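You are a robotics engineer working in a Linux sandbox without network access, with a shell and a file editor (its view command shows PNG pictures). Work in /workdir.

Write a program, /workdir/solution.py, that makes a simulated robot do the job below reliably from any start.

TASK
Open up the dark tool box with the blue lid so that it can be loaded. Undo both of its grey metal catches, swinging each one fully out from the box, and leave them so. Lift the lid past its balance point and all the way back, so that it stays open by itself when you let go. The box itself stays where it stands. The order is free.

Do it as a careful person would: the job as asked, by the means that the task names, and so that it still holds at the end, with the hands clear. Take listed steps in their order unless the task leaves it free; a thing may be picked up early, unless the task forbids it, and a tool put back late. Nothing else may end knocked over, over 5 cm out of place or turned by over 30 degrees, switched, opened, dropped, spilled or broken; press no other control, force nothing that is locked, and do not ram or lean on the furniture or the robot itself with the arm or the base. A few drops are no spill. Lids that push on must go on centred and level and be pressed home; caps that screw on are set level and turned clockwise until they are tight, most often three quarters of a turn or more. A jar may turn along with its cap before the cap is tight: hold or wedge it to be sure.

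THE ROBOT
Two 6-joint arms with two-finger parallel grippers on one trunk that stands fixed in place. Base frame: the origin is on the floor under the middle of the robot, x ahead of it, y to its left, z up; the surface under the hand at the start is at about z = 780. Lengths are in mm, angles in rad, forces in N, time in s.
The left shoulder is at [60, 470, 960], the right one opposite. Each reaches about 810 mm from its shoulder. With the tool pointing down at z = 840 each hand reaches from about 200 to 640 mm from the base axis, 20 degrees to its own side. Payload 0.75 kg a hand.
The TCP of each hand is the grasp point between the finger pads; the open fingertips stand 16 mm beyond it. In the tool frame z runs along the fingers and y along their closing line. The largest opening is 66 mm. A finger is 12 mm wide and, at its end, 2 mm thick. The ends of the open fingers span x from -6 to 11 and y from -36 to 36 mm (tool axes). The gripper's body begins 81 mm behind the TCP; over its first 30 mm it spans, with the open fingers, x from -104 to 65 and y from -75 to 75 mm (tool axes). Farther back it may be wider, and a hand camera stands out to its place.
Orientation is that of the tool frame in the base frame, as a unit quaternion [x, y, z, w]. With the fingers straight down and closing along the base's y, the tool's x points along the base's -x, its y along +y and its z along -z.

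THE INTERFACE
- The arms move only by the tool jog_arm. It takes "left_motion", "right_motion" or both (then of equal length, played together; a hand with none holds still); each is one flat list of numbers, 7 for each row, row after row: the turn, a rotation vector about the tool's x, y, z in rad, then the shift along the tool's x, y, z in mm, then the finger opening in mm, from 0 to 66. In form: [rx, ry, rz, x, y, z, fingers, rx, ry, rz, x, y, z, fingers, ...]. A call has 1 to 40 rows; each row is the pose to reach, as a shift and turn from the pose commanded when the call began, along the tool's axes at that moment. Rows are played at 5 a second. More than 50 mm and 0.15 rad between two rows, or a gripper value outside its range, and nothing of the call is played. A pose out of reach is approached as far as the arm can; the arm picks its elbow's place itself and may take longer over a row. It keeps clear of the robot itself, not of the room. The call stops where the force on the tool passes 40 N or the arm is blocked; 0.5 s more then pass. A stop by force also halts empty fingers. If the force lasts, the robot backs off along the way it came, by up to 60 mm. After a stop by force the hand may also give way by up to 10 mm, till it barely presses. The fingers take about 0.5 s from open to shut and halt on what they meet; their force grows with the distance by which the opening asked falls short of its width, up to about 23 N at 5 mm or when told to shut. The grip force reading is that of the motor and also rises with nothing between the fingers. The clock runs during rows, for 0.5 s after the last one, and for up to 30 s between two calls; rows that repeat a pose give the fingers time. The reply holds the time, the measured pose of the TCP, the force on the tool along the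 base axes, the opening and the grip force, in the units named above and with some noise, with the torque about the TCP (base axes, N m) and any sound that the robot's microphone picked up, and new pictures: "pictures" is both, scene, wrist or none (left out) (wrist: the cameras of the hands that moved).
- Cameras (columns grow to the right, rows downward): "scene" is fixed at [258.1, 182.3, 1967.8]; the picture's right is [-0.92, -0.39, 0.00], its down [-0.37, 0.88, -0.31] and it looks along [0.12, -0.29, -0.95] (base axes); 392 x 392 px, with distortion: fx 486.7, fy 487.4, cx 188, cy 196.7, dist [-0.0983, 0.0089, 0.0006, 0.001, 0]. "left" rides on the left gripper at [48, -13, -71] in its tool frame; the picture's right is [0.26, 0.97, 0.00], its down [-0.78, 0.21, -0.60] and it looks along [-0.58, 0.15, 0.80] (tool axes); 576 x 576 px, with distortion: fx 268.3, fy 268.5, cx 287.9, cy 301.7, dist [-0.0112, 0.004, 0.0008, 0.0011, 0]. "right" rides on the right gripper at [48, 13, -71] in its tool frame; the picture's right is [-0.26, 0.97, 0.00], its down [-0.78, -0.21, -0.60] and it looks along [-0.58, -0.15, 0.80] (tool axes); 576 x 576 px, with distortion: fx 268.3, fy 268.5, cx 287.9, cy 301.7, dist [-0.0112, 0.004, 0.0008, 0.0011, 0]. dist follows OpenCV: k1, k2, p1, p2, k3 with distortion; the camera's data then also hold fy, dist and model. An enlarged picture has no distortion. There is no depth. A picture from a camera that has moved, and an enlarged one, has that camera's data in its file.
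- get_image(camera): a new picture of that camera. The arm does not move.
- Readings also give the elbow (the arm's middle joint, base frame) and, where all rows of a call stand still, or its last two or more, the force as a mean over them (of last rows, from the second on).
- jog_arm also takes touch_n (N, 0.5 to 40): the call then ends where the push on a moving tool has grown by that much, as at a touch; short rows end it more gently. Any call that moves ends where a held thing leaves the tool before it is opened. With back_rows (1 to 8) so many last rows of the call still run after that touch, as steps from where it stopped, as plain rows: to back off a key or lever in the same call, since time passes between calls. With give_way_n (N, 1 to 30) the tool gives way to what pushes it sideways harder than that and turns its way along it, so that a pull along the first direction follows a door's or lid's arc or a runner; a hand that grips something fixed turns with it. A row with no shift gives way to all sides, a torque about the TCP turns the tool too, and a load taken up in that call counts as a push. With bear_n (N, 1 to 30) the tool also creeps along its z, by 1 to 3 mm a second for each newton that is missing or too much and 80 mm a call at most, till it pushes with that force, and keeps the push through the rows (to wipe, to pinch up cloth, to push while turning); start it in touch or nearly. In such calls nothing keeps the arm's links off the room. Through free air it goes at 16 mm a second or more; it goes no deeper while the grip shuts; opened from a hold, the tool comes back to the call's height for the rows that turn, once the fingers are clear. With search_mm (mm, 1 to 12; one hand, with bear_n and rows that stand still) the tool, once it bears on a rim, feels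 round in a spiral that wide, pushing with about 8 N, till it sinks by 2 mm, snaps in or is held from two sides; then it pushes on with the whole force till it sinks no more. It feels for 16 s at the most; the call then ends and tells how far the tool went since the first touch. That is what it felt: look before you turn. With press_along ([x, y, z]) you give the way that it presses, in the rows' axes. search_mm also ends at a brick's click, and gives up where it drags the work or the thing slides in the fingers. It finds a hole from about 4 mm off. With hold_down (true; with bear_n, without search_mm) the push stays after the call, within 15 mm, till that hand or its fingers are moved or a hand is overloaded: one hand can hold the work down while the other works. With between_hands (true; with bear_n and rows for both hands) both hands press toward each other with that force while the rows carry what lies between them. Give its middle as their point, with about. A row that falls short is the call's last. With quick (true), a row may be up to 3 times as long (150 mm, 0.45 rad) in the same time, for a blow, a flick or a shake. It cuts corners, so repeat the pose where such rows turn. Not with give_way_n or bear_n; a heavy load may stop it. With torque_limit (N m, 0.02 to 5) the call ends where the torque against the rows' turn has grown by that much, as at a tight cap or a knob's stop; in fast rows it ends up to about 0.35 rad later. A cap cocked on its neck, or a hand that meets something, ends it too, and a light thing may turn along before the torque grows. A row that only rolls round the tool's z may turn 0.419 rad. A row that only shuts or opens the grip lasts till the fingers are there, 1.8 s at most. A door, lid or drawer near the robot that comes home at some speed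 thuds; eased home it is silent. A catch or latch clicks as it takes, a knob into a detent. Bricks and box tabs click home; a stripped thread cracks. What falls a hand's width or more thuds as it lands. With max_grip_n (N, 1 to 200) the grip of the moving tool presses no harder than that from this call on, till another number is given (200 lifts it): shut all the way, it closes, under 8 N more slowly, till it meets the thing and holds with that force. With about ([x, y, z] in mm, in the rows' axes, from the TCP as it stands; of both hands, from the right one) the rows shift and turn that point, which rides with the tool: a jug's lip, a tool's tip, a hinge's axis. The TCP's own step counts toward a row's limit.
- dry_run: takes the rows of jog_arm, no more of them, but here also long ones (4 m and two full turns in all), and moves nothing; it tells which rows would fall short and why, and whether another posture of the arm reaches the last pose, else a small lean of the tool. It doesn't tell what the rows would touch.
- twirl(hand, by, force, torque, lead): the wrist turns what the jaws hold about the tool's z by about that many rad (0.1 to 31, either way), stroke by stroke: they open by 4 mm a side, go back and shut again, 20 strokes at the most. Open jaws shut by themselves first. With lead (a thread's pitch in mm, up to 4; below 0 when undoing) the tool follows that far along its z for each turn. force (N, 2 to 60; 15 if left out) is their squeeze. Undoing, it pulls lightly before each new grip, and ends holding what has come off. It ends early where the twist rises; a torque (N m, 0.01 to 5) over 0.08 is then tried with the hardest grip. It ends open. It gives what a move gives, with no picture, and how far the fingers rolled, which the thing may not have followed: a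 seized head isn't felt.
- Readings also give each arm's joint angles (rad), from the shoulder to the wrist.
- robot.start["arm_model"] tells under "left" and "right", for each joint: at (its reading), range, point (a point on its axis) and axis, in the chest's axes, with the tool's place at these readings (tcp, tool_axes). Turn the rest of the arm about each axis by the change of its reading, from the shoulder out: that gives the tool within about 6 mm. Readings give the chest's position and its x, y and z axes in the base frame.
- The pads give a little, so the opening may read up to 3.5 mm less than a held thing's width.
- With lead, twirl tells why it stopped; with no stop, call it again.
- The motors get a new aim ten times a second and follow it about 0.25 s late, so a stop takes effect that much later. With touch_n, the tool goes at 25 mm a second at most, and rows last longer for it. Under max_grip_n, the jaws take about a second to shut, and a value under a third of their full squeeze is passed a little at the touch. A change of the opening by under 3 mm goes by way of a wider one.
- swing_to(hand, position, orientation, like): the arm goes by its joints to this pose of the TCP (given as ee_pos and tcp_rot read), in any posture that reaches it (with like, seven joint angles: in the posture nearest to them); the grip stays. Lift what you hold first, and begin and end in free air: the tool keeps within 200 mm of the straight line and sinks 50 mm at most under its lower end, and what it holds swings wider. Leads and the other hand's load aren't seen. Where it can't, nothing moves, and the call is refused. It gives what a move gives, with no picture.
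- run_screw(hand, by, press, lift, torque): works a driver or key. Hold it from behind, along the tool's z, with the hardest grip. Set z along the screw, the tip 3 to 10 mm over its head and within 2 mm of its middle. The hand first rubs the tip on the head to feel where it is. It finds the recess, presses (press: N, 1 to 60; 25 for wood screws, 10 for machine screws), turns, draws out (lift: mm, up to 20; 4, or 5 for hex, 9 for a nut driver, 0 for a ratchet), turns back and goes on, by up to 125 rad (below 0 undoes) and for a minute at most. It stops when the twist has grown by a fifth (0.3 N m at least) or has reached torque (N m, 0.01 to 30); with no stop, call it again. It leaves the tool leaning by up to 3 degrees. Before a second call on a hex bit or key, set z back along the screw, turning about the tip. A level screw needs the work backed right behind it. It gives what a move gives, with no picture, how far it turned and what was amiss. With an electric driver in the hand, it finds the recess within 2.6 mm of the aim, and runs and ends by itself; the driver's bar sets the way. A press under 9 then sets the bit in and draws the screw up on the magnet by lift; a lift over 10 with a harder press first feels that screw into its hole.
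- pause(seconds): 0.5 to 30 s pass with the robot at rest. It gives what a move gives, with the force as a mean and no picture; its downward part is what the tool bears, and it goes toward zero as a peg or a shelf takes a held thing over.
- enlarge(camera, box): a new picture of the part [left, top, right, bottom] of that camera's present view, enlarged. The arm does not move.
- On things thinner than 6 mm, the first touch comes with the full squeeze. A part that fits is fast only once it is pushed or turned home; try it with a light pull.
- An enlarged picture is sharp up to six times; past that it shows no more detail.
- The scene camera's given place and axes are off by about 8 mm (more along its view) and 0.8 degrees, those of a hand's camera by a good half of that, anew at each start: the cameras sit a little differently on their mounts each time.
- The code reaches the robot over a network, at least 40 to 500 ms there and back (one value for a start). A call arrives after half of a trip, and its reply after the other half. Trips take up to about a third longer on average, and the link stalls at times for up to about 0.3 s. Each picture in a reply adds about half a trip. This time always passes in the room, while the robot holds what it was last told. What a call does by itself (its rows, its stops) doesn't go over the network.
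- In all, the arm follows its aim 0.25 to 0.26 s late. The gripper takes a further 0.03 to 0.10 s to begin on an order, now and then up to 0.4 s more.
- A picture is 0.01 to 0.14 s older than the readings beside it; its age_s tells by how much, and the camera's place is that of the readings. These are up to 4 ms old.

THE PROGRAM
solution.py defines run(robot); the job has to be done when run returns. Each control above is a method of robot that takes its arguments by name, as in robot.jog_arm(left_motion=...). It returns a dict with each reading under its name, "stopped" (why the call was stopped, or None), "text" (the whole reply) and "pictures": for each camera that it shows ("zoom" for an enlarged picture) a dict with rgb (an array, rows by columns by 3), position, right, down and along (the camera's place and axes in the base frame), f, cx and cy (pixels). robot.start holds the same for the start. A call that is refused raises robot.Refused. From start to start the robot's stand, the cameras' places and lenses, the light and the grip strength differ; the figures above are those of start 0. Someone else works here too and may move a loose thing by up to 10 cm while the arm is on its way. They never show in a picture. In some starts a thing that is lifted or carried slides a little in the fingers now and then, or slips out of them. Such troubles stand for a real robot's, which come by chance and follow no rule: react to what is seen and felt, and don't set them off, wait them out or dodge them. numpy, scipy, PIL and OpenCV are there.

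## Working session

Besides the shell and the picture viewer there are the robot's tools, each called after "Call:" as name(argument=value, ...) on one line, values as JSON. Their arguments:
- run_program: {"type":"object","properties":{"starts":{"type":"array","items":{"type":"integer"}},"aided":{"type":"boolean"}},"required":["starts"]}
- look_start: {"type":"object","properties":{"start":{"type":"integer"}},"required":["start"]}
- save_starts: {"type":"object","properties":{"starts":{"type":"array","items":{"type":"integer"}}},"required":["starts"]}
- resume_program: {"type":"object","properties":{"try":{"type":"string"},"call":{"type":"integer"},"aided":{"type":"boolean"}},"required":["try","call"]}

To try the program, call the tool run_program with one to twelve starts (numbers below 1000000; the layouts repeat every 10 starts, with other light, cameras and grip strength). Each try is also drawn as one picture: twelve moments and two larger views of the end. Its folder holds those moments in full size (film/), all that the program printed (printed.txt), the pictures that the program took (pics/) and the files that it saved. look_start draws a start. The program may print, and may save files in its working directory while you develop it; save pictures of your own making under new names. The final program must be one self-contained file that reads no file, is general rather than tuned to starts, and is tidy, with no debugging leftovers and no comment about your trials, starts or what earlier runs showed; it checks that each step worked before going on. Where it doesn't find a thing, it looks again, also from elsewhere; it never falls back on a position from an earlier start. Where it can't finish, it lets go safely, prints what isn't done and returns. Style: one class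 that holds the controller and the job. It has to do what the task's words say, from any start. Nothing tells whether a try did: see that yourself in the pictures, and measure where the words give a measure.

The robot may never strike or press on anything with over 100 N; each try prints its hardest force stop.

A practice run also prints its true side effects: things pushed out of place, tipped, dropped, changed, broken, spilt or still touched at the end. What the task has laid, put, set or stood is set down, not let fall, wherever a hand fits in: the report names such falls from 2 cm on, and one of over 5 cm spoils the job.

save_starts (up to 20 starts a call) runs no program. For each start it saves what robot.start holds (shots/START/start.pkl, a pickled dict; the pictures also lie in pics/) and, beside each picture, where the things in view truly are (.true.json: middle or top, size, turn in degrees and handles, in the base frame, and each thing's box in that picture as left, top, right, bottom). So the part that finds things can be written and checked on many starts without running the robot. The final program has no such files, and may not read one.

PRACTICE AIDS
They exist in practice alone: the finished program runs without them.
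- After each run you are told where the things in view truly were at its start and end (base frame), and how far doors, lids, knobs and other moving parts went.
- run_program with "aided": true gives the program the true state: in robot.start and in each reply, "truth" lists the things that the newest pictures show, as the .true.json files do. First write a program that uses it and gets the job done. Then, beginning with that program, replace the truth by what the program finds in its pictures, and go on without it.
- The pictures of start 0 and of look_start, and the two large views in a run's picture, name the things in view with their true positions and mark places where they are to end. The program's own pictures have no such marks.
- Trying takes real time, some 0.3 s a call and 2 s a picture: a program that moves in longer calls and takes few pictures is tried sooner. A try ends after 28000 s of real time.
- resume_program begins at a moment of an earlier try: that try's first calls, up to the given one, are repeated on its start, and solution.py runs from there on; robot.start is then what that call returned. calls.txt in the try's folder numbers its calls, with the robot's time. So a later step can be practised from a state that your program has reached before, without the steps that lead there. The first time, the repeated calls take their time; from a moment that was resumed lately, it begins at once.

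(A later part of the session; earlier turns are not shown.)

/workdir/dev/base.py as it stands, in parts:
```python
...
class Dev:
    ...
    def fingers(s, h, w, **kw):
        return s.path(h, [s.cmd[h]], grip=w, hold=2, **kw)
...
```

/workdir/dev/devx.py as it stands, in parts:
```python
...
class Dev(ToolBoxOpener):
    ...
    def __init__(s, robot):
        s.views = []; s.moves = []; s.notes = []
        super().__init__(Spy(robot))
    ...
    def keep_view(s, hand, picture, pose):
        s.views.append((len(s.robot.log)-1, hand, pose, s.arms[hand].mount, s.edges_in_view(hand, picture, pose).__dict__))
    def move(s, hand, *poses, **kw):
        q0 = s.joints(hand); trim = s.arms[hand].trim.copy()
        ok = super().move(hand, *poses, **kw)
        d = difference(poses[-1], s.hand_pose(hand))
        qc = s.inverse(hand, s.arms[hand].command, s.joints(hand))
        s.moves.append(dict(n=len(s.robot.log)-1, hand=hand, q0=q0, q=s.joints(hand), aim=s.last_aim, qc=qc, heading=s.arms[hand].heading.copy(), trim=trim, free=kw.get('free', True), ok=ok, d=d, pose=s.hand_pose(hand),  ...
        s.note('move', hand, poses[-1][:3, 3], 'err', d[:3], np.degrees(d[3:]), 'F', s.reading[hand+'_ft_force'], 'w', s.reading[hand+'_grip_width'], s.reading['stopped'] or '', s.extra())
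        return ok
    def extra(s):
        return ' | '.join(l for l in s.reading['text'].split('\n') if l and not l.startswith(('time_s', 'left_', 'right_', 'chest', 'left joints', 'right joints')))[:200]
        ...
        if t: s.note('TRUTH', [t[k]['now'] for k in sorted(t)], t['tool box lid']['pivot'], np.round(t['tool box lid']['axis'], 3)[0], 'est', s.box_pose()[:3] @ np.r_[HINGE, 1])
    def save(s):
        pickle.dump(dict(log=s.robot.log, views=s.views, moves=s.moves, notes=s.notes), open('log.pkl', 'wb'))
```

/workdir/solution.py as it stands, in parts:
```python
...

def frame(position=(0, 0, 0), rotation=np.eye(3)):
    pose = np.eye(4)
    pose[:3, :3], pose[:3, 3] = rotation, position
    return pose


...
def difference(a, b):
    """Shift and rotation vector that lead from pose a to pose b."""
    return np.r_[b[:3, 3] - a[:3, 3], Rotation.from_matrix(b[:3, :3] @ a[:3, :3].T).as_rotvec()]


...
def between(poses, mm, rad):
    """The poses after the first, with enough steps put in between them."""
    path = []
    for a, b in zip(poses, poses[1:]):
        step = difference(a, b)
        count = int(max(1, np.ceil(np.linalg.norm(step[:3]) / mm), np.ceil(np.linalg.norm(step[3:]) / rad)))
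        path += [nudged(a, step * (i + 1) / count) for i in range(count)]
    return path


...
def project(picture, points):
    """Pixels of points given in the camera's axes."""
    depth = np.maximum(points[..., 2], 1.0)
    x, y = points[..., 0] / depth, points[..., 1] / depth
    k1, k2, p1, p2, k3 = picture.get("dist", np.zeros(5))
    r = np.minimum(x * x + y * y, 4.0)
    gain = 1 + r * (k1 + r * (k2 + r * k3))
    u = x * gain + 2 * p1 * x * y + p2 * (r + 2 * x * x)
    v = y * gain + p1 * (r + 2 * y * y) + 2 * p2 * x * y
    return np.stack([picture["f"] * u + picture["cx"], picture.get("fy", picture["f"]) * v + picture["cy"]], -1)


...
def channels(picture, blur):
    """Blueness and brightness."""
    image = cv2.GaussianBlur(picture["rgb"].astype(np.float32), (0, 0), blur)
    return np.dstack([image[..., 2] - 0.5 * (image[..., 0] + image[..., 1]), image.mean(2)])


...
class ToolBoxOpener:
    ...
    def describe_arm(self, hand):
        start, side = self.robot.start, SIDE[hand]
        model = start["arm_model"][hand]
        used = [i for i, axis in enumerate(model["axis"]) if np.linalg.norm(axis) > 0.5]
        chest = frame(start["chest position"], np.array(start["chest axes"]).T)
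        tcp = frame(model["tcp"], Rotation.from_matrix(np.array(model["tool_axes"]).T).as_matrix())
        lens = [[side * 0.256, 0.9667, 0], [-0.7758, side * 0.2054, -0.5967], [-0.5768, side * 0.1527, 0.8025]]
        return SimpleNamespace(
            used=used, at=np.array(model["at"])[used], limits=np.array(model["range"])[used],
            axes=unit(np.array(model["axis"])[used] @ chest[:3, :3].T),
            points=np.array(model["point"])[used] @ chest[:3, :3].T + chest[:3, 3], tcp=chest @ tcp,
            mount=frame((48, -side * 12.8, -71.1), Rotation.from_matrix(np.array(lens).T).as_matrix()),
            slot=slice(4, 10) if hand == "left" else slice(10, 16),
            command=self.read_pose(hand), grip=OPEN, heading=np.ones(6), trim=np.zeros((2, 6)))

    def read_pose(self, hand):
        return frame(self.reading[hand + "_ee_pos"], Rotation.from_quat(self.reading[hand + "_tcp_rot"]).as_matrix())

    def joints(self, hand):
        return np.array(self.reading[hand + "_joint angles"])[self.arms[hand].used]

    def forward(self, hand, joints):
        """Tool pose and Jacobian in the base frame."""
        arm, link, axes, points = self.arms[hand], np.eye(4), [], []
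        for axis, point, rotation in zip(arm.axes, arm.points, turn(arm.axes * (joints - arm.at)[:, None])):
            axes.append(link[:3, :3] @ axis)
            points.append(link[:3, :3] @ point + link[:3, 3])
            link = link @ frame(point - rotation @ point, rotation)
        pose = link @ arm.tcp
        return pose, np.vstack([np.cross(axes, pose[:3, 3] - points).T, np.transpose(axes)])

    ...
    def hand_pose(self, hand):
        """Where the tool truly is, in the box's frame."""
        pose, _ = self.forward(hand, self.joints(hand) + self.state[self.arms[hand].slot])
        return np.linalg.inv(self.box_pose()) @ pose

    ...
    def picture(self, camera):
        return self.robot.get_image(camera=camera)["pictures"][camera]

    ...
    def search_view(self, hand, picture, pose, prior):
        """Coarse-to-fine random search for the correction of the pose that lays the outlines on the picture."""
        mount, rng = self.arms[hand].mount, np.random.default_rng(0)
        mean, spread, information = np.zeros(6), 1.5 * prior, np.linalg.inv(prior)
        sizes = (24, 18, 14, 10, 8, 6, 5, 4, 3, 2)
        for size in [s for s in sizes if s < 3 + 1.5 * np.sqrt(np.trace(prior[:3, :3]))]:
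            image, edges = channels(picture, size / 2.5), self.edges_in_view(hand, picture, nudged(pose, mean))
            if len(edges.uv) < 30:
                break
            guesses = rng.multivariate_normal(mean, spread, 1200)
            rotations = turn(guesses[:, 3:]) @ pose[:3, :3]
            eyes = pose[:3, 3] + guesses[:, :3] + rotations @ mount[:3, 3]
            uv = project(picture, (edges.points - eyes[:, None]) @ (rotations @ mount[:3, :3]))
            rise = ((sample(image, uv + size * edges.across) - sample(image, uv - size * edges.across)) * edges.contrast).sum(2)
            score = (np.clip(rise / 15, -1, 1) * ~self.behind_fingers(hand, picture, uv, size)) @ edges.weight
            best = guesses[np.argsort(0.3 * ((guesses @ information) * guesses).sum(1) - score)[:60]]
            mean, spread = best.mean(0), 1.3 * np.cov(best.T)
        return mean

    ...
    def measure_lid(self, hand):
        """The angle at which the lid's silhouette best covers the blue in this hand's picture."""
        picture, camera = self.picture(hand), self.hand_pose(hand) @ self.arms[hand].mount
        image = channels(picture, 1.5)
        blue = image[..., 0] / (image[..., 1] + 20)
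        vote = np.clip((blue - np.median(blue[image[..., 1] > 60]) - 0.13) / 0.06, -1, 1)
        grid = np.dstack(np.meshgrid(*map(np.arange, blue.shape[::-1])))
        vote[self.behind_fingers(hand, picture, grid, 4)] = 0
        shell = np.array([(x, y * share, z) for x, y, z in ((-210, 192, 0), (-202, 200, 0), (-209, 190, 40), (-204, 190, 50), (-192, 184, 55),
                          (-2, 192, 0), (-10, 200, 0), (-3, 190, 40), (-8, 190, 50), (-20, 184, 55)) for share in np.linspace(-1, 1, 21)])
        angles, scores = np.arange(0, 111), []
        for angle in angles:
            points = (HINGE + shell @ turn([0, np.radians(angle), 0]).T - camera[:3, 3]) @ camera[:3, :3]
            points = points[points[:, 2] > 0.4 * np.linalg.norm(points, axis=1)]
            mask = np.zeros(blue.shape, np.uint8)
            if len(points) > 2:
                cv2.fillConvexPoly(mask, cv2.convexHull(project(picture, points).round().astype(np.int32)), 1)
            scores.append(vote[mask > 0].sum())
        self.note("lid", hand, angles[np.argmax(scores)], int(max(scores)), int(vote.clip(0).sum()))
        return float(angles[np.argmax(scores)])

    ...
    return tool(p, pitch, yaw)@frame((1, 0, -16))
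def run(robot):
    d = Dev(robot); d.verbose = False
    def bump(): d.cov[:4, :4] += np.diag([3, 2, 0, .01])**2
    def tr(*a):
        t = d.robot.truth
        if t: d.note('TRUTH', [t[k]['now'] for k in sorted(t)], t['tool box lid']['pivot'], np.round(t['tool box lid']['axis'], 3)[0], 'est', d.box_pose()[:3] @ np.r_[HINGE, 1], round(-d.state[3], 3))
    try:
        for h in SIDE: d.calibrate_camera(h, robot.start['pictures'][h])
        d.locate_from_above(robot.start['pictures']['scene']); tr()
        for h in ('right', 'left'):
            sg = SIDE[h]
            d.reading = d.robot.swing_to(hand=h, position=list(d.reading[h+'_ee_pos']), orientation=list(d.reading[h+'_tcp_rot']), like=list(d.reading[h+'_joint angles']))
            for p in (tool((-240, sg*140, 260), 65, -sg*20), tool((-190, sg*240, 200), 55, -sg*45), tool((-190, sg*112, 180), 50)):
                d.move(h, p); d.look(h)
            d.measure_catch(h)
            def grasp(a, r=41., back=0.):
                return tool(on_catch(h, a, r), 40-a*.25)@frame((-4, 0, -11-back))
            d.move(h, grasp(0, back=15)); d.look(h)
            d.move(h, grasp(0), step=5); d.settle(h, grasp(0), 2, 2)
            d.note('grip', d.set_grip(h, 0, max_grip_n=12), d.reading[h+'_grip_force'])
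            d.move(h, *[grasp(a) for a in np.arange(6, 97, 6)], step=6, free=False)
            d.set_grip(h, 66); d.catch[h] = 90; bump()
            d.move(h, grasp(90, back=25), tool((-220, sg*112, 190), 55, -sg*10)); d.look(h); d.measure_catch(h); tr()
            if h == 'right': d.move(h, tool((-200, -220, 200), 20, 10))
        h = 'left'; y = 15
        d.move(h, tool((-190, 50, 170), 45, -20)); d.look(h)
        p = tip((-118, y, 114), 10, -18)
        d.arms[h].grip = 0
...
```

View /workdir/m.png

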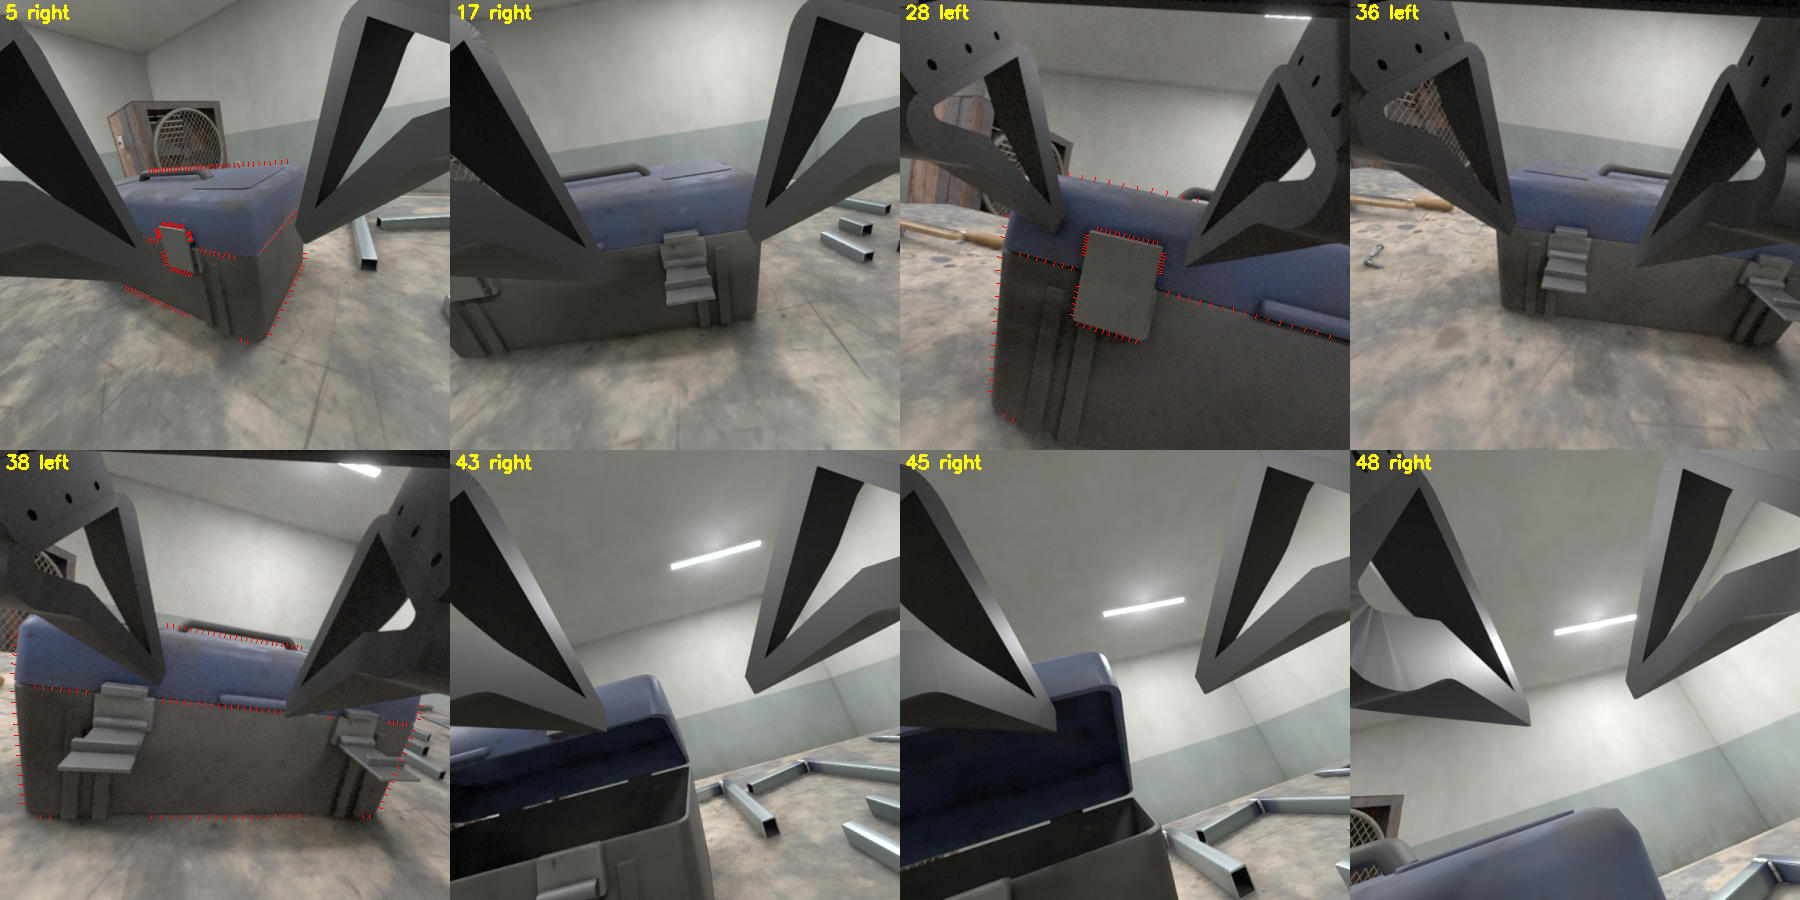

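```bash
cd /workdir/dev; cat > main.py <<'EOF'
"""Open the tool box: swing both catches out, then lay the lid all the way back.

Each hand undoes the catch on its side. The left fingertips then raise the lid by its lip, the right
hand reaches into the gap, takes hold of the lid's side wall and eases the lid onto its back stop.

Poses are given in the box's frame: origin on the bench under the box's middle, x from the catches
toward the hinge, y to the robot's left, z up. Lengths are in mm, pose angles in degrees.
"""
from types import SimpleNamespace

import cv2
import numpy as np
from scipy.spatial.transform import Rotation

BENCH_Z = 780.0
SIDE = {"left": 1, "right": -1}
WIDE_OPEN = 66.0
TRIES = 3

HINGE = np.array([106.0, 0.0, 124.0])
LID_DEPTH = 210.0
LID_WALL_Y = -197.5
LID_AJAR, LID_TAKEN, LID_RAISED, LID_STOP = 22.0, 30.0, 58.0, 105.0
PIVOT = np.array([-111.0, 0.0, 102.0])
CATCH_Y, CATCH_WIDTH, CATCH_LENGTH, CATCH_STOP = 112.0, 40.4, 48.7, 90.0

# Kinds of edge, as the weights of blueness and brightness that rise from its inside to its outside.
BLUE_INSIDE, BLUE_OUTSIDE, DARK_INSIDE, DARK_OUTSIDE = (-1, 0), (1, 0), (0, 1), (0, -1)


class Unfinished(Exception):
    """The job cannot go on."""


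def turn(vector):
    return Rotation.from_rotvec(vector).as_matrix()


def unit(vectors):
    return vectors / (np.linalg.norm(vectors, axis=-1, keepdims=True) + 1e-9)


def frame(position=(0, 0, 0), rotation=np.eye(3)):
    pose = np.eye(4)
    pose[:3, :3], pose[:3, 3] = rotation, position
    return pose


def tool(position, pitch, yaw=0.0, point=(0, 0, 0)):
    """Tool pose, pitched below the horizontal and closing level, that puts a point of the tool at the position."""
    rotation = Rotation.from_euler("ZY", [yaw, pitch + 90], degrees=True).as_matrix()
    return frame(position - rotation @ point, rotation)


def backed(pose, distance):
    return pose @ frame((0, 0, -distance))


def difference(a, b):
    """Shift and rotation vector that lead from pose a to pose b."""
    return np.r_[b[:3, 3] - a[:3, 3], Rotation.from_matrix(b[:3, :3] @ a[:3, :3].T).as_rotvec()]


def nudged(pose, step):
    return frame(pose[:3, 3] + step[:3], turn(step[3:]) @ pose[:3, :3])


def in_steps(poses, mm, rad):
    """The poses after the first, with enough steps put in between them."""
    path = []
    for a, b in zip(poses, poses[1:]):
        step = difference(a, b)
        count = int(np.ceil(max(1, np.linalg.norm(step[:3]) / mm, np.linalg.norm(step[3:]) / rad)))
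        path += [nudged(a, step * (i + 1) / count) for i in range(count)]
    return path


def sweep(start, end, step=4.0):
    return np.linspace(start, end, int(abs(end - start) / step) + 2)


def on_lid(angle, points):
    """Where points of the lid lie at that angle; they are given from the hinge with the lid shut."""
    return HINGE + np.asarray(points) @ turn([0, np.radians(angle), 0]).T


def on_catch(hand, angle, points):
    """Where points of a catch lie at that angle; they are given from its pivot with the catch shut."""
    return PIVOT + [0, SIDE[hand] * CATCH_Y, 0] + np.asarray(points) @ turn([0, -np.radians(angle), 0]).T


def project(picture, points):
    """Pixels of points given in the camera's axes."""
    depth = np.maximum(points[..., 2], 1.0)
    x, y = points[..., 0] / depth, points[..., 1] / depth
    k1, k2, p1, p2, k3 = picture.get("dist", np.zeros(5))
    r = np.minimum(x * x + y * y, 4.0)
    gain = 1 + r * (k1 + r * (k2 + r * k3))
    u = x * gain + 2 * p1 * x * y + p2 * (r + 2 * x * x)
    v = y * gain + p1 * (r + 2 * y * y) + 2 * p2 * x * y
    return np.stack([picture["f"] * u + picture["cx"], picture.get("fy", picture["f"]) * v + picture["cy"]], -1)


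def pixels(picture, camera, points):
    return project(picture, (points - camera[:3, 3]) @ camera[:3, :3])


def square_to(directions):
    return unit(directions)[..., ::-1] * [-1, 1]


def sample(image, uv):
    grid = uv.reshape(-1, uv.shape[-2], 2).astype(np.float32)
    values = cv2.remap(image, grid[..., 0], grid[..., 1], cv2.INTER_LINEAR, borderMode=cv2.BORDER_REPLICATE)
    return values.reshape(uv.shape[:-1] + image.shape[2:])


def channels(picture, blur):
    """Blueness and brightness."""
    image = cv2.GaussianBlur(picture["rgb"].astype(np.float32), (0, 0), blur)
    return np.dstack([image[..., 2] - 0.5 * (image[..., 0] + image[..., 1]), image.mean(2)])


def lid_colour(picture):
    """From 0 to 1, how surely each pixel has the lid's blue, whatever the camera's colour cast."""
    image = channels(picture, 1.0)
    blue = image[..., 0] / (image[..., 1] + 20)
    return np.clip((blue - np.median(blue[image[..., 1] > np.median(image[..., 1])]) - 0.08) / 0.12, 0, 1)


def find_edges(image, uv, across, kind, reach):
    """The strongest edge of the wanted kind across each expected point, and whether there is one."""
    offsets = np.arange(-reach - 1, reach + 1.01, 0.125)
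    line = uv[:, None] + offsets[None, :, None] * across[:, None]
    profile = sum(sample(image, line + shift * square_to(across)[:, None]) for shift in range(-2, 3)) / 5
    profile = (profile * kind[:, None]).sum(2)
    rise = profile[:, 16:] - profile[:, :-16]
    peak = rise.argmax(1)
    found = (rise.max(1) > 4) & (peak > 0) & (peak < rise.shape[1] - 1)
    return uv + across * offsets[8:-8][peak][:, None], found


def robust_fit(misses, x, weight, prior_information, scale):
    """Refine x under a zero-mean prior, discounting outliers; also gives the information in the data."""
    for _ in range(3):
        miss = misses(x)
        slope = np.array([(misses(x + 1e-4 * axis) - miss) / 1e-4 for axis in np.eye(len(x))]).T
        trust = weight / (1 + (miss / scale) ** 2) ** 2
        information = slope.T @ (trust[:, None] * slope)
        x = x - np.linalg.solve(information + prior_information, slope.T @ (trust * miss) + prior_information @ x)
    return x, information


class ToolBoxOpener:
    def __init__(self, robot):
        self.robot = robot
        self.reading = robot.start
        self.arms = {hand: self.describe_arm(hand) for hand in SIDE}
        # One Kalman filter holds the box's x, y, z and yaw and the offsets of each arm's joint readings.
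        offsets = np.radians([1.0, 0.7, 0.7, 2.5, 1.5, 2.5])
        self.state = np.zeros(16)
        self.cov = np.diag(np.r_[np.zeros(4), offsets, offsets] ** 2)
        # Angles as last seen; None once a part has been handled and not yet been seen again.
        self.catch = dict.fromkeys(SIDE, 0.0)
        self.lid = 0.0

    # ------------------------------------------------------------------ the job

    def run(self):
        try:
            self.get_ready()
            for attempt in range(TRIES + 1):
                self.undo_catch("right")
                self.undo_catch("left")
                if self.lid_is_back() or attempt == TRIES:
                    break
                self.open_lid()
        except (Unfinished, self.robot.Refused) as trouble:
            print(f"Stopped: {trouble}")
            self.let_go()
        undone = [f"the {hand} catch is not fully out" for hand in SIDE if not self.catch_is_out(hand)]
        if not self.lid_is_back():
            undone.append("the lid is not all the way back")
        print("Not done: " + "; ".join(undone) if undone else "Both catches are out and the lid stands open.")

    def get_ready(self):
        for hand in SIDE:
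            self.sync(hand)
            self.calibrate_camera(hand)
        self.find_box()
        for hand, side in SIDE.items():
            self.inspect(hand, self.overview(hand))
            self.inspect(hand, tool((-190, side * 240, 200), 55, -side * 45))
            self.travel(hand, self.overview(hand))

    @staticmethod
    def overview(hand):
        """Where a hand waits, clear of the box and with all of it in sight."""
        return tool((-235, SIDE[hand] * 180, 260), 60, -SIDE[hand] * 20)

    def catch_is_out(self, hand):
        return self.catch[hand] is not None and self.catch[hand] > CATCH_STOP - 6

    def lid_is_back(self):
        return self.lid is not None and self.lid > LID_STOP - 7

    def undo_catch(self, hand):
        side = SIDE[hand]
        for attempt in range(TRIES + 1):
            self.inspect(hand, tool((-220, side * CATCH_Y, 190), 55, -side * 10))
            self.catch[hand] = self.measure_catch(hand)
            if self.catch_is_out(hand) or attempt == TRIES:
                break
            self.swing_catch(hand)
        self.travel(hand, self.overview(hand))
        if not self.catch_is_out(hand):
            raise Unfinished(f"the {hand} catch did not come out")

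    def swing_catch(self, hand):
        """Pinch the catch's plate by its side edges and lead it round its pivot onto its stop."""

        def hold(angle):
            return tool(on_catch(hand, angle, (-5.1, 0, 41)), 40 - angle / 4, point=(4, 0, 11))

        angle = self.catch[hand]
        self.inspect(hand, backed(hold(angle), 15))
        self.catch[hand] = None
        if self.place(hand, hold(angle)) and abs(self.grip(hand, 0, max_grip_n=12) - CATCH_WIDTH) < 5:
            self.move(hand, *map(hold, sweep(angle, CATCH_STOP + 4, 6)[1:]), step=6, touching=True)
        self.grip(hand, WIDE_OPEN)
        self.box_may_have_moved(3)
        self.travel(hand, backed(self.hand_pose(hand), 25))

    def open_lid(self):
        if self.lid < LID_AJAR:
            if self.raise_by_lip() and self.hand_over():
                self.lay_back(LID_RAISED)
        else:
            angle, self.lid = self.lid, None
            self.travel("right", backed(self.under_rim(angle, gap=4), 90))
            self.grip("right", 46)
            if self.move("right", self.under_rim(angle, gap=4), step=8):
                self.lay_back(angle)
        self.box_may_have_moved(4)
        for hand in SIDE:
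            self.withdraw(hand)
        self.lid = self.measure_lid("left")
        self.inspect("right", self.overview("right"))
        self.lid = (self.measure_lid("left") + self.measure_lid("right")) / 2

    @staticmethod
    def under_lip(angle, gap=0.0):
        """The upper corner of the left fingertips against the lid's front, just under its lip."""
        return tool(on_lid(angle, (-LID_DEPTH, 15, -2)) - [0, 0, gap], 10, -18, point=(-1, 0, 16))

    @staticmethod
    def under_rim(angle, gap=0.0):
        """The right fingers astride the lid's side wall, the back of the inner one under the front rim."""
        pitch = np.interp(angle, [0, LID_AJAR, LID_RAISED, LID_STOP], [25, 8, -10, 6])
        return tool(on_lid(angle, (-LID_DEPTH, LID_WALL_Y, 0)) - [0, 0, gap], pitch, point=(-11.7, 0, -14))

    def raise_by_lip(self):
        self.inspect("left", tool((-190, 50, 170), 45, -20))
        self.grip("left", 0)
        self.lid = None
        below = self.under_lip(0, gap=8)
        if not (self.place("left", backed(below, 14), step=20) and self.move("left", below, step=4, touching=True)):
            return False
        lifted = self.move("left", *map(self.under_lip, sweep(0, LID_AJAR, 2)), step=8, touching=True, load=0.46)
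        self.lid = self.measure_lid("right")
        if lifted and abs(self.lid - LID_AJAR) < 5:
            return True
        self.lower_by_lip()
        return False

    def lower_by_lip(self):
        if self.lid > 3:
            way_down = map(self.under_lip, sweep(min(self.lid, LID_AJAR), 0, 2))
            self.move("left", *way_down, self.under_lip(0, gap=10), step=8, touching=True, load=0.3)

    def hand_over(self):
        """Take the lid off the left fingertips with the right hand and raise it to short of its balance point."""
        ready = self.under_rim(self.lid, gap=18)
        self.arms["right"].grip = 46
        taken = (self.move("right", backed(ready, 70)) and self.move("right", ready, step=10)
                 and self.carry_by_rim(self.lid, LID_TAKEN)
                 and self.measure_lid("right", highest=LID_TAKEN + 12) > (self.lid + LID_TAKEN) / 2 - 1)
        if not taken:
            self.move("right", ready, backed(ready, 70), step=10, touching=True)
            self.lower_by_lip()
            return False
        self.withdraw("left")
        raised = self.carry_by_rim(LID_TAKEN, LID_RAISED)
        self.lid = self.measure_lid("left")
        if raised and abs(self.lid - LID_RAISED) < 10:
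            return True
        self.lower_by_rim()
        return False

    def carry_by_rim(self, start, end):
        load = 0.5 - 0.17 * np.tan(np.radians(end + start) / 2)
        return self.move("right", *map(self.under_rim, sweep(start, end)), step=8, touching=True, load=max(load, 0))

    def lower_by_rim(self):
        if LID_AJAR / 2 < self.lid < LID_RAISED + 10:
            self.carry_by_rim(self.lid, LID_AJAR / 2)

    def lay_back(self, angle):
        """Pinch the lid's side wall and lead it over the balance point onto the back stop."""
        if not 2 < self.grip("right", 0, max_grip_n=10) < 20:
            self.grip("right", 46)
            self.lid = self.measure_lid("left")
            self.lower_by_rim()
            return
        pads = np.array([4, 0, 12])
        spot = turn([0, -np.radians(angle), 0]) @ (self.hand_pose("right")[:3] @ np.r_[pads, 1] - HINGE)
        way = [tool(on_lid(a, spot), np.interp(a, [LID_RAISED, LID_STOP], [-10, 6]), point=pads)
               for a in sweep(angle, LID_STOP - 0.5, 2)[1:]]
        self.lid = None
        self.move("right", *way, step=8, touching=True)
        self.grip("right", 40)

    def withdraw(self, hand):
        """Draw a hand that is at the box straight back, then open it and take it to where it waits."""
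        pose = self.hand_pose(hand)
        if pose[0, 3] > -170:
            self.travel(hand, backed(pose, 70))
        self.grip(hand, WIDE_OPEN)
        self.travel(hand, self.overview(hand))

    def let_go(self):
        for hand in SIDE:
            try:
                if self.cov[0, 0] > 0:
                    self.grip(hand, max(self.arms[hand].grip, 55))
                    self.withdraw(hand)
            except (Unfinished, self.robot.Refused) as trouble:
                print(f"The {hand} hand is open but could not draw back: {trouble}")

    # ------------------------------------------------------------------ the arms

    def describe_arm(self, hand):
        start, side = self.robot.start, SIDE[hand]
        model = start["arm_model"][hand]
        used = [i for i, axis in enumerate(model["axis"]) if np.linalg.norm(axis) > 0.5]
        chest = frame(start["chest position"], np.transpose(start["chest axes"]))
        limits = np.array(model["range"])[used] + [0.05, -0.05]
        limits[4, 0] = 0.2  # The wrist stays bent, clear of its singularity.
        lens = [[side * 0.256, 0.9667, 0], [-0.7758, side * 0.2054, -0.5967], [-0.5768, side * 0.1527, 0.8025]]
        return SimpleNamespace(
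            used=used, limits=limits, at=np.array(model["at"])[used],
            axes=unit(np.array(model["axis"])[used] @ chest[:3, :3].T),
            points=np.array(model["point"])[used] @ chest[:3, :3].T + chest[:3, 3],
            tcp=chest @ frame(model["tcp"], Rotation.from_matrix(np.transpose(model["tool_axes"])).as_matrix()),
            mount=frame((48, -side * 12.8, -71.1), Rotation.from_matrix(np.transpose(lens)).as_matrix()),
            slot=slice(4, 10) if hand == "left" else slice(10, 16),
            home=self.read_pose(hand), command=self.read_pose(hand), grip=WIDE_OPEN,
            heading=np.ones(6), trim=np.zeros((2, 6)))

    def read_pose(self, hand):
        return frame(self.reading[hand + "_ee_pos"], Rotation.from_quat(self.reading[hand + "_tcp_rot"]).as_matrix())

    def joints(self, hand):
        return np.array(self.reading[hand + "_joint angles"])[self.arms[hand].used]

    def box_pose(self):
        return frame(self.state[:3], turn([0, 0, self.state[3]]))

    def hand_pose(self, hand):
        """Where the tool truly is, in the box's frame."""
        pose, _ = self.forward(hand, self.joints(hand) + self.state[self.arms[hand].slot])
        return np.linalg.inv(self.box_pose()) @ pose

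    def forward(self, hand, joints):
        """Tool pose and Jacobian in the base frame."""
        arm, link, axes, points = self.arms[hand], np.eye(4), [], []
        for axis, point, rotation in zip(arm.axes, arm.points, turn(arm.axes * (joints - arm.at)[:, None])):
            axes.append(link[:3, :3] @ axis)
            points.append(link[:3, :3] @ point + link[:3, 3])
            link = link @ frame(point - rotation @ point, rotation)
        pose = link @ arm.tcp
        return pose, np.vstack([np.cross(axes, pose[:3, 3] - points).T, np.transpose(axes)])

    def inverse(self, hand, pose, joints):
        """The joint readings, near those given, that bring the tool to a pose, and by how much they miss it."""
        arm, scale = self.arms[hand], np.array([1, 1, 1, 200, 200, 200])
        for _ in range(40):
            reached, jacobian = self.forward(hand, joints + self.state[arm.slot])
            miss, jacobian = difference(reached, self.box_pose() @ pose) * scale, jacobian * scale[:, None]
            if np.linalg.norm(miss) < 0.02:
                break
            step = np.linalg.solve(jacobian.T @ jacobian + 25 * np.eye(6), jacobian.T @ miss)
            joints = np.clip(joints + step * min(1, 0.3 / np.abs(step).max()), *arm.limits.T)
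        return joints, np.linalg.norm(miss)

    def lag(self, hand, joints, load):
        """How far the joints come to rest from their command, by weight, a load (in lids) and friction."""
        arm = self.arms[hand]
        pose, jacobian = self.forward(hand, joints)
        tool_lever = -jacobian[2] / 1000
        lever = tool_lever + np.cross(jacobian[3:].T, 0.133 * pose[:3, 2])[:, 2]
        sag = lever * [0, 1.85, 0.83, 0, 0, 0] + load * tool_lever * [0, 3.5, 0, 0, 0, 0]
        friction = np.abs(lever) * [0, 1.06, 0.83, 0, 0, 0] + [0.17, 0.51, 0.19, 0.25, 0.25, 0.25]
        return np.radians(sag - arm.heading * friction) + arm.trim[0] + arm.heading * arm.trim[1]

    def sync(self, hand):
        """Make the present pose the commanded one, from which the rows count."""
        self.arms[hand].command = self.read_pose(hand)
        self.reading = self.robot.swing_to(
            hand=hand, position=list(self.reading[hand + "_ee_pos"]),
            orientation=list(self.reading[hand + "_tcp_rot"]), like=list(self.reading[hand + "_joint angles"]))

    def play(self, hand, commands, **options):
        arm = self.arms[hand]
        commands = in_steps([arm.command] + commands, 48, 0.145)
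        for first in range(0, len(commands), 40):
            part, rows = commands[first:first + 40], []
            for command in part:
                step = np.linalg.inv(arm.command) @ command
                rows += [*Rotation.from_matrix(step[:3, :3]).as_rotvec(), *step[:3, 3], arm.grip]
            self.reading = self.robot.jog_arm(**{hand + "_motion": [float(value) for value in rows]}, **options)
            if self.reading["stopped"]:
                arm.command = self.read_pose(hand)
                return False
            if "out of reach" in self.reading["text"]:
                self.sync(hand)
                return False
            arm.command = part[-1]
        return True

    def move(self, hand, *poses, step=25.0, touching=False, load=0.0):
        """Lead the tool through the poses, by so many mm a row; tells whether it got to the last one."""
        arm, path = self.arms[hand], [self.joints(hand)]
        for pose in in_steps([self.hand_pose(hand), *poses], step, step / 250):
            joints, miss = self.inverse(hand, pose, path[-1])
            path += list(np.linspace(path[-1], joints, int(np.abs(joints - path[-1]).max() / 0.2) + 2)[1:])
        if miss > 5:
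            raise Unfinished(f"the {hand} hand cannot reach far enough")
        commands, turning_point = [], path[0].copy()
        for joints in path[1:]:
            moved = np.abs(joints - turning_point) > 0.002
            arm.heading[moved], turning_point[moved] = np.sign(joints - turning_point)[moved], joints[moved]
            commands.append(self.forward(hand, joints - self.lag(hand, joints, load))[0])
        played = self.play(hand, commands + commands[-1:])
        self.last_aim = path[-1]  #DEV
        if played and not touching:
            short = np.clip(self.joints(hand) - path[-1], -0.02, 0.02)
            arm.trim += np.array([0.45 * short, 0.2 * short * arm.heading])
        self.cov[arm.slot, arm.slot] += np.eye(6) * min(1.0, np.abs(path[-1] - path[0]).max()) * 0.0026 ** 2
        return played and self.distance(hand, poses[-1]) < 20

    def distance(self, hand, pose):
        return np.linalg.norm(self.hand_pose(hand)[:3, 3] - pose[:3, 3])

    def travel(self, hand, pose):
        if not (self.move(hand, pose) or self.move(hand, pose, step=12)):
            raise Unfinished(f"the {hand} arm is held up")

    def place(self, hand, pose, step=5.0):
        """Move to a pose in free air and correct until the tool is closely there."""
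        for _ in range(4):
            if not self.move(hand, pose, step=step):
                return False
            if self.distance(hand, pose) < 2:
                break
        return self.distance(hand, pose) < 5

    def grip(self, hand, opening, **options):
        arm = self.arms[hand]
        arm.grip = opening
        self.play(hand, [arm.command] * 3, **options)
        self.note("grip", hand, opening, self.reading[hand + "_grip_width"], self.reading[hand + "_grip_force"])  #DEV
        return self.reading[hand + "_grip_width"]

    # ------------------------------------------------------------------ finding the box

    def picture(self, camera):
        return self.robot.get_image(camera=camera)["pictures"][camera]

    def box_may_have_moved(self, mm):
        self.cov[:4, :4] += np.diag([mm, mm, 0, mm / 300]) ** 2

    def go_home(self, hand):
        self.travel(hand, np.linalg.inv(self.box_pose()) @ self.arms[hand].home)

    def find_box(self):
        """Find the shut box with the scene camera, failing that with each hand's camera from high up."""
        if self.match_lid(self.picture("scene")):
            return
        for hand, side in SIDE.items():
            self.travel(hand, np.linalg.inv(self.box_pose()) @ tool((300, side * 130, BENCH_Z + 420), 80))
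            found = self.match_lid(self.picture(hand))
            self.go_home(hand)
            if found or self.match_lid(self.picture("scene")):
                return
        raise Unfinished("no box with a blue lid is in sight")

    def match_lid(self, picture):
        """Match the lid's blue rectangle in a top view made from the picture."""
        x, y = np.meshgrid(np.arange(100, 1000, 4.0), np.arange(-650, 650, 4.0))
        camera = frame(picture["position"], np.transpose([picture["right"], picture["down"], picture["along"]]))
        uv = pixels(picture, camera, np.dstack([x, y, np.full_like(x, BENCH_Z + 165)])).astype(np.float32)
        blue = cv2.remap(lid_colour(picture), uv[..., 0], uv[..., 1], cv2.INTER_LINEAR)
        u, v = np.meshgrid(np.arange(-280, 281, 4.0), np.arange(-280, 281, 4.0))
        matches = []
        for yaw in np.radians(np.arange(-45, 46, 1.5)):
            cos, sin = np.cos(yaw), np.sin(yaw)
            outside = np.maximum(np.abs(u * cos + v * sin) - 104, np.abs(v * cos - u * sin) - 200)
            pattern = np.where(outside < 0, 1.0, -1.0 * (outside < 40)) / (outside < 0).sum()
            scores = cv2.filter2D(blue, -1, pattern.astype(np.float32), borderType=cv2.BORDER_CONSTANT)
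            best = scores.argmax()
            matches.append((scores.flat[best], x.flat[best], y.flat[best], yaw))
        score, box_x, box_y, yaw = max(matches)
        self.note("scene", round(float(score), 2), box_x, box_y, round(np.degrees(yaw), 1))  #DEV
        if score < 0.45:
            return False
        self.state[:4] = box_x, box_y, BENCH_Z, yaw
        self.cov[:4], self.cov[:, :4] = 0, 0
        self.cov[:4, :4] = np.diag([20, 20, 3, 0.03]) ** 2
        return True

    def inspect(self, hand, view):
        """Look at the box from a view; where it isn't found, look from farther off and from above."""
        for _ in range(TRIES):
            self.travel(hand, view)
            if self.look(hand):
                if self.distance(hand, view) > 12:
                    self.travel(hand, view)
                return
            self.box_may_have_moved(25)
            self.travel(hand, self.overview(hand))
            if not self.look(hand) and self.lid is not None and self.lid < 10:
                for each in SIDE:
                    self.go_home(each)
                self.find_box()
                for each in SIDE:
                    self.travel(each, self.overview(each))
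                    self.look(each)
        raise Unfinished(f"the {hand} camera does not find the box")

    # ------------------------------------------------------------------ the hands' cameras

    def finger_outline(self, hand, side):
        """Corners of a finger's outline as its hand's camera sees it, in the tool's axes."""
        half = self.reading[hand + "_grip_width"] / 2
        outer, near, far = np.array([(8.68, half + 2.2, 16), (8.68, half, 16), (-1.07, half, 16)])
        return np.array([outer + (5.77, 11.73, -28), outer, near, far, far + (-14.32, 3.92, -40)]) * [1, side, 1]

    def behind_fingers(self, hand, picture, uv, margin):
        hidden = np.zeros(uv.shape[:-1], bool)
        for side in (1, -1):
            corners = pixels(picture, self.arms[hand].mount, self.finger_outline(hand, side))
            hidden |= np.all([(uv - corners[i]) @ square_to(corners[i + 1] - corners[i]) * side < margin
                              for i in (0, 2, 3)], axis=0)
        return hidden

    def calibrate_camera(self, hand):
        """Find where the camera sits on its hand, if need be with another part of the room behind the fingers."""
        if self.fit_mount(hand, self.robot.start["pictures"][hand]):
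            return
        for pitch in (65, 45):
            self.travel(hand, tool((330, SIDE[hand] * 330, BENCH_Z + 380), pitch))
            if self.fit_mount(hand, self.picture(hand)):
                return self.go_home(hand)
        raise Unfinished(f"the {hand} camera does not make out its own fingers")

    def fit_mount(self, hand, picture):
        arm, points, ahead = self.arms[hand], [], []
        for side in (1, -1):
            corners = self.finger_outline(hand, side)
            for i, low, high, count in ((0, 0, 0.93, 14), (2, 0.2, 0.8, 8), (3, 0.05, 1, 14)):
                edge = corners[i + 1] - corners[i]
                points += [corners[i] + share * edge for share in np.linspace(low, high, count)]
                ahead += [0.1 * side * unit(edge)] * count
        points, image = np.array(points), channels(picture, 0.8)

        def seen(x, shift=0):
            return pixels(picture, nudged(arm.mount, x), points + shift)

        across = square_to(seen(np.zeros(6), ahead) - seen(np.zeros(6)))
        shifts = np.mgrid[-20:21, -20:21, -20:21].reshape(3, -1).T
        shifts = shifts[np.linalg.norm(shifts, axis=1) < 23]
        light, scores = np.log(image[..., 1] + 8), []
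        for part in np.array_split(shifts, 4):
            uv = seen(np.zeros(6), -part[:, None])
            rise = sample(light, uv + 2.5 * across) - sample(light, uv - 2.5 * across)
            scores += list(np.clip(rise, -0.5, 0.5).mean(1))
        x = np.r_[shifts[np.argmax(scores)], np.zeros(3)]
        information = np.diag(1 / np.repeat([6, 0.008], 3) ** 2)

        def misses(y):
            return ((seen(y) - spots) * across).sum(1)

        for reach in (5, 4, 3, 3):
            across = square_to(seen(x, ahead) - seen(x))
            spots, found = find_edges(image, seen(x), across, np.tile(DARK_INSIDE, (len(points), 1)), reach)
            x, _ = robust_fit(misses, x, 4.0 * found, information, reach / 3)
        agreement = np.mean(found & (np.abs(misses(x)) < 1))
        self.note("mount", hand, x[:3], np.degrees(x[3:]), round(agreement, 2))  #DEV
        if agreement < 0.8:
            return False
        arm.mount = nudged(arm.mount, x)
        return True

    def box_outlines(self, eye):
        """Points on the box's outlines as seen from the eye: place, direction, outward normal, kind, weight."""
        rows = []

        def add(a, b, count, outward, kind, weight, depth=0.0, radius=0.0, of_catch=False):
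            # The outline of the line from a to b, drawn out by the depth along x and rounded by the radius.
            along, depths = unit(np.subtract(b, a)), np.linspace(*np.broadcast_to(depth, 2), count)
            for core, half in zip(np.linspace(a, b, count), depths):
                point = core
                for _ in range(3):
                    normal = unit(np.cross(along, point - eye))
                    normal *= np.sign(normal @ outward)
                    point = core + radius * normal + [half * np.sign(normal[0]), 0, 0]
                crossing = eye + (point - eye) * (-117.6 - eye[0]) / (point[0] - eye[0])
                by_catch = min(abs(abs(y) - CATCH_Y) for y in (crossing[1], point[1])) < 25 and 90 < crossing[2] < 152
                if of_catch or not by_catch:
                    rows.append(np.r_[point, along, normal, kind, weight])

        up, down, shut = (0, 0, 1), (0, 0, -1), self.lid is not None and self.lid < 4
        add((-97.9, -80, 0), (-97.9, 80, 0), 18, down, DARK_INSIDE, 0.5)
        if shut:
            add((-104, -180, 123.4), (-104, 180, 123.4), 60, down, BLUE_INSIDE, 1)
            add((0, -175, 161.1), (0, 175, 161.1), 36, up, BLUE_INSIDE, 0.5, 85.5, 17.7)
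        for hand, side in SIDE.items():
            out, side_rim = (0, side, 0), ((-85, side * 200, 123.4), (85, side * 200, 123.4), 12)
            add((-97.9, side * 168, 0), (-97.9, side * 176, 0), 2, down, DARK_INSIDE, 0.5)
            add((0, side * 181.6, 8), (0, side * 187, 115), 12, out, DARK_INSIDE, 0.7, (85.7, 91), 12.6)
            if shut:
                add((0, side * 187.4, 128), (0, side * 185.2, 158), 5, out, BLUE_INSIDE, 0.7, (91.4, 90.7), 12.6)
            elif side * eye[1] < 190:
                add(*side_rim, out, DARK_INSIDE, 0.7)
            if side * eye[1] > 230:
                add((-78, side * 193.8, 0), (78, side * 193.8, 0), 12, down, DARK_INSIDE, 0.5)
                if shut:
                    add(*side_rim, down, BLUE_INSIDE, 1)
            if shut and self.catch[hand] is not None and self.catch[hand] < 4:
                x, y, plate = -116.1, side * CATCH_Y, (0.5, 1.0, True)
                add((x, y - 17, 149.7), (x, y + 17, 149.7), 14, up, BLUE_OUTSIDE, 1.5, *plate)
                add((x, y - 17, 98.9), (x, y + 17, 98.9), 10, down, DARK_OUTSIDE, 0.7, *plate)
                for edge in (1, -1):
                    flank = y + edge * 19.2
                    add((x, flank, 147.7), (x, flank, 136.7), 8, (0, edge, 0), BLUE_OUTSIDE, 1.5, *plate)
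                    if edge * (flank - eye[1]) > 15:
                        add((x, flank, 101), (x, flank, 118), 6, (0, edge, 0), DARK_OUTSIDE, 0.5, *plate)
        return np.split(np.array(rows), [3, 6, 9, 11], axis=1)

    def edges_in_view(self, hand, picture, pose):
        camera = pose @ self.arms[hand].mount
        points, along, normal, kind, weight = self.box_outlines(camera[:3, 3])
        uv = pixels(picture, camera, points)
        across = square_to(pixels(picture, camera, points + 0.2 * along) - uv)
        across *= np.sign(((pixels(picture, camera, points + 0.2 * normal) - uv) * across).sum(1))[:, None]
        inside = (uv > 8).all(1) & (uv < np.array(picture["rgb"].shape[1::-1]) - 8).all(1)
        seen = inside & ((points - camera[:3, 3]) @ camera[:3, 2] > 30) & ~self.behind_fingers(hand, picture, uv, 5)
        return SimpleNamespace(points=points[seen], uv=uv[seen], across=across[seen], kind=kind[seen],
                               weight=weight[seen, 0], lengthwise=np.abs(along[seen, 1]) > 0.5)

    def search_pose(self, hand, picture, pose, prior):
        """Coarse-to-fine random search for the correction of the pose that lays the outlines on the picture."""
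        mount, rng = self.arms[hand].mount, np.random.default_rng(0)
        mean, spread, information = np.zeros(6), 1.5 * prior, np.linalg.inv(prior)
        for size in (24, 18, 14, 10, 8, 6, 5, 4, 3, 2):
            if size > 3 + 1.5 * np.sqrt(np.trace(prior[:3, :3])):
                continue
            image, edges = channels(picture, size / 2.5), self.edges_in_view(hand, picture, nudged(pose, mean))
            if len(edges.uv) < 25:
                break
            guesses = rng.multivariate_normal(mean, spread, 1200)
            rotations = turn(guesses[:, 3:]) @ pose[:3, :3]
            eyes = pose[:3, 3] + guesses[:, :3] + rotations @ mount[:3, 3]
            uv = project(picture, (edges.points - eyes[:, None]) @ (rotations @ mount[:3, :3]))
            rise = sample(image, uv + size * edges.across) - sample(image, uv - size * edges.across)
            support = np.clip((rise * edges.kind).sum(2) / 15, -1, 1) * ~self.behind_fingers(hand, picture, uv, size)
            costs = 0.3 * ((guesses @ information) * guesses).sum(1) - support @ edges.weight
            best = guesses[np.argsort(costs)[:60]]
            mean, spread = best.mean(0), 1.3 * np.cov(best.T)
        return mean

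    def look(self, hand):
        """Fit the box's outlines to this hand's picture; a good fit refines the box's place and the joint offsets."""
        arm, picture, pose = self.arms[hand], self.picture(hand), self.hand_pose(hand)
        _, jacobian = self.forward(hand, self.joints(hand) + self.state[arm.slot])
        to_box, slope = self.box_pose()[:3, :3].T, np.zeros((6, 16))
        slope[:3, :3], slope[:, 3] = -to_box, [pose[1, 3], -pose[0, 3], 0, 0, 0, -1]
        slope[:, arm.slot] = np.vstack([to_box @ jacobian[:3], to_box @ jacobian[3:]])
        prior = slope @ self.cov @ slope.T + np.diag(np.repeat([0.4, 0.003], 3) ** 2)
        information, image = np.linalg.inv(prior), channels(picture, 0.8)

        def misses(y):
            return ((pixels(picture, nudged(pose, y) @ arm.mount, edges.points) - spots) * edges.across).sum(1)

        x = self.search_pose(hand, picture, pose, 2 * prior)
        for reach in (6, 4, 3, 3):
            edges = self.edges_in_view(hand, picture, nudged(pose, x))
            if len(edges.uv) < 25:
                return False
            spots, found = find_edges(image, edges.uv, edges.across, edges.kind, reach)
            x, gained = robust_fit(misses, x, 0.4 * edges.weight ** 2 * found, information, reach / 3)
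        matched = found & (np.abs(misses(x)) < 1.5)
        agreement = [edges.weight[group] @ matched[group] / (edges.weight[group].sum() + 1)
                     for group in (edges.lengthwise, ~edges.lengthwise)]
        self.note("look", hand, x[:3], np.degrees(x[3:]), len(found), (100 * np.array(agreement)).astype(int), round(float(x @ information @ x), 1))  #DEV
        self.keep_view(hand, picture, nudged(pose, x))  #DEV
        if min(agreement) < 0.45:
            return False
        gain = self.cov @ slope.T @ information
        self.state += gain @ x
        self.cov -= gain @ (prior - np.linalg.inv(information + gained)) @ gain.T
        return True

    def measure_catch(self, hand):
        """The angle at which the outline of the catch's plate best fits its hand's picture."""
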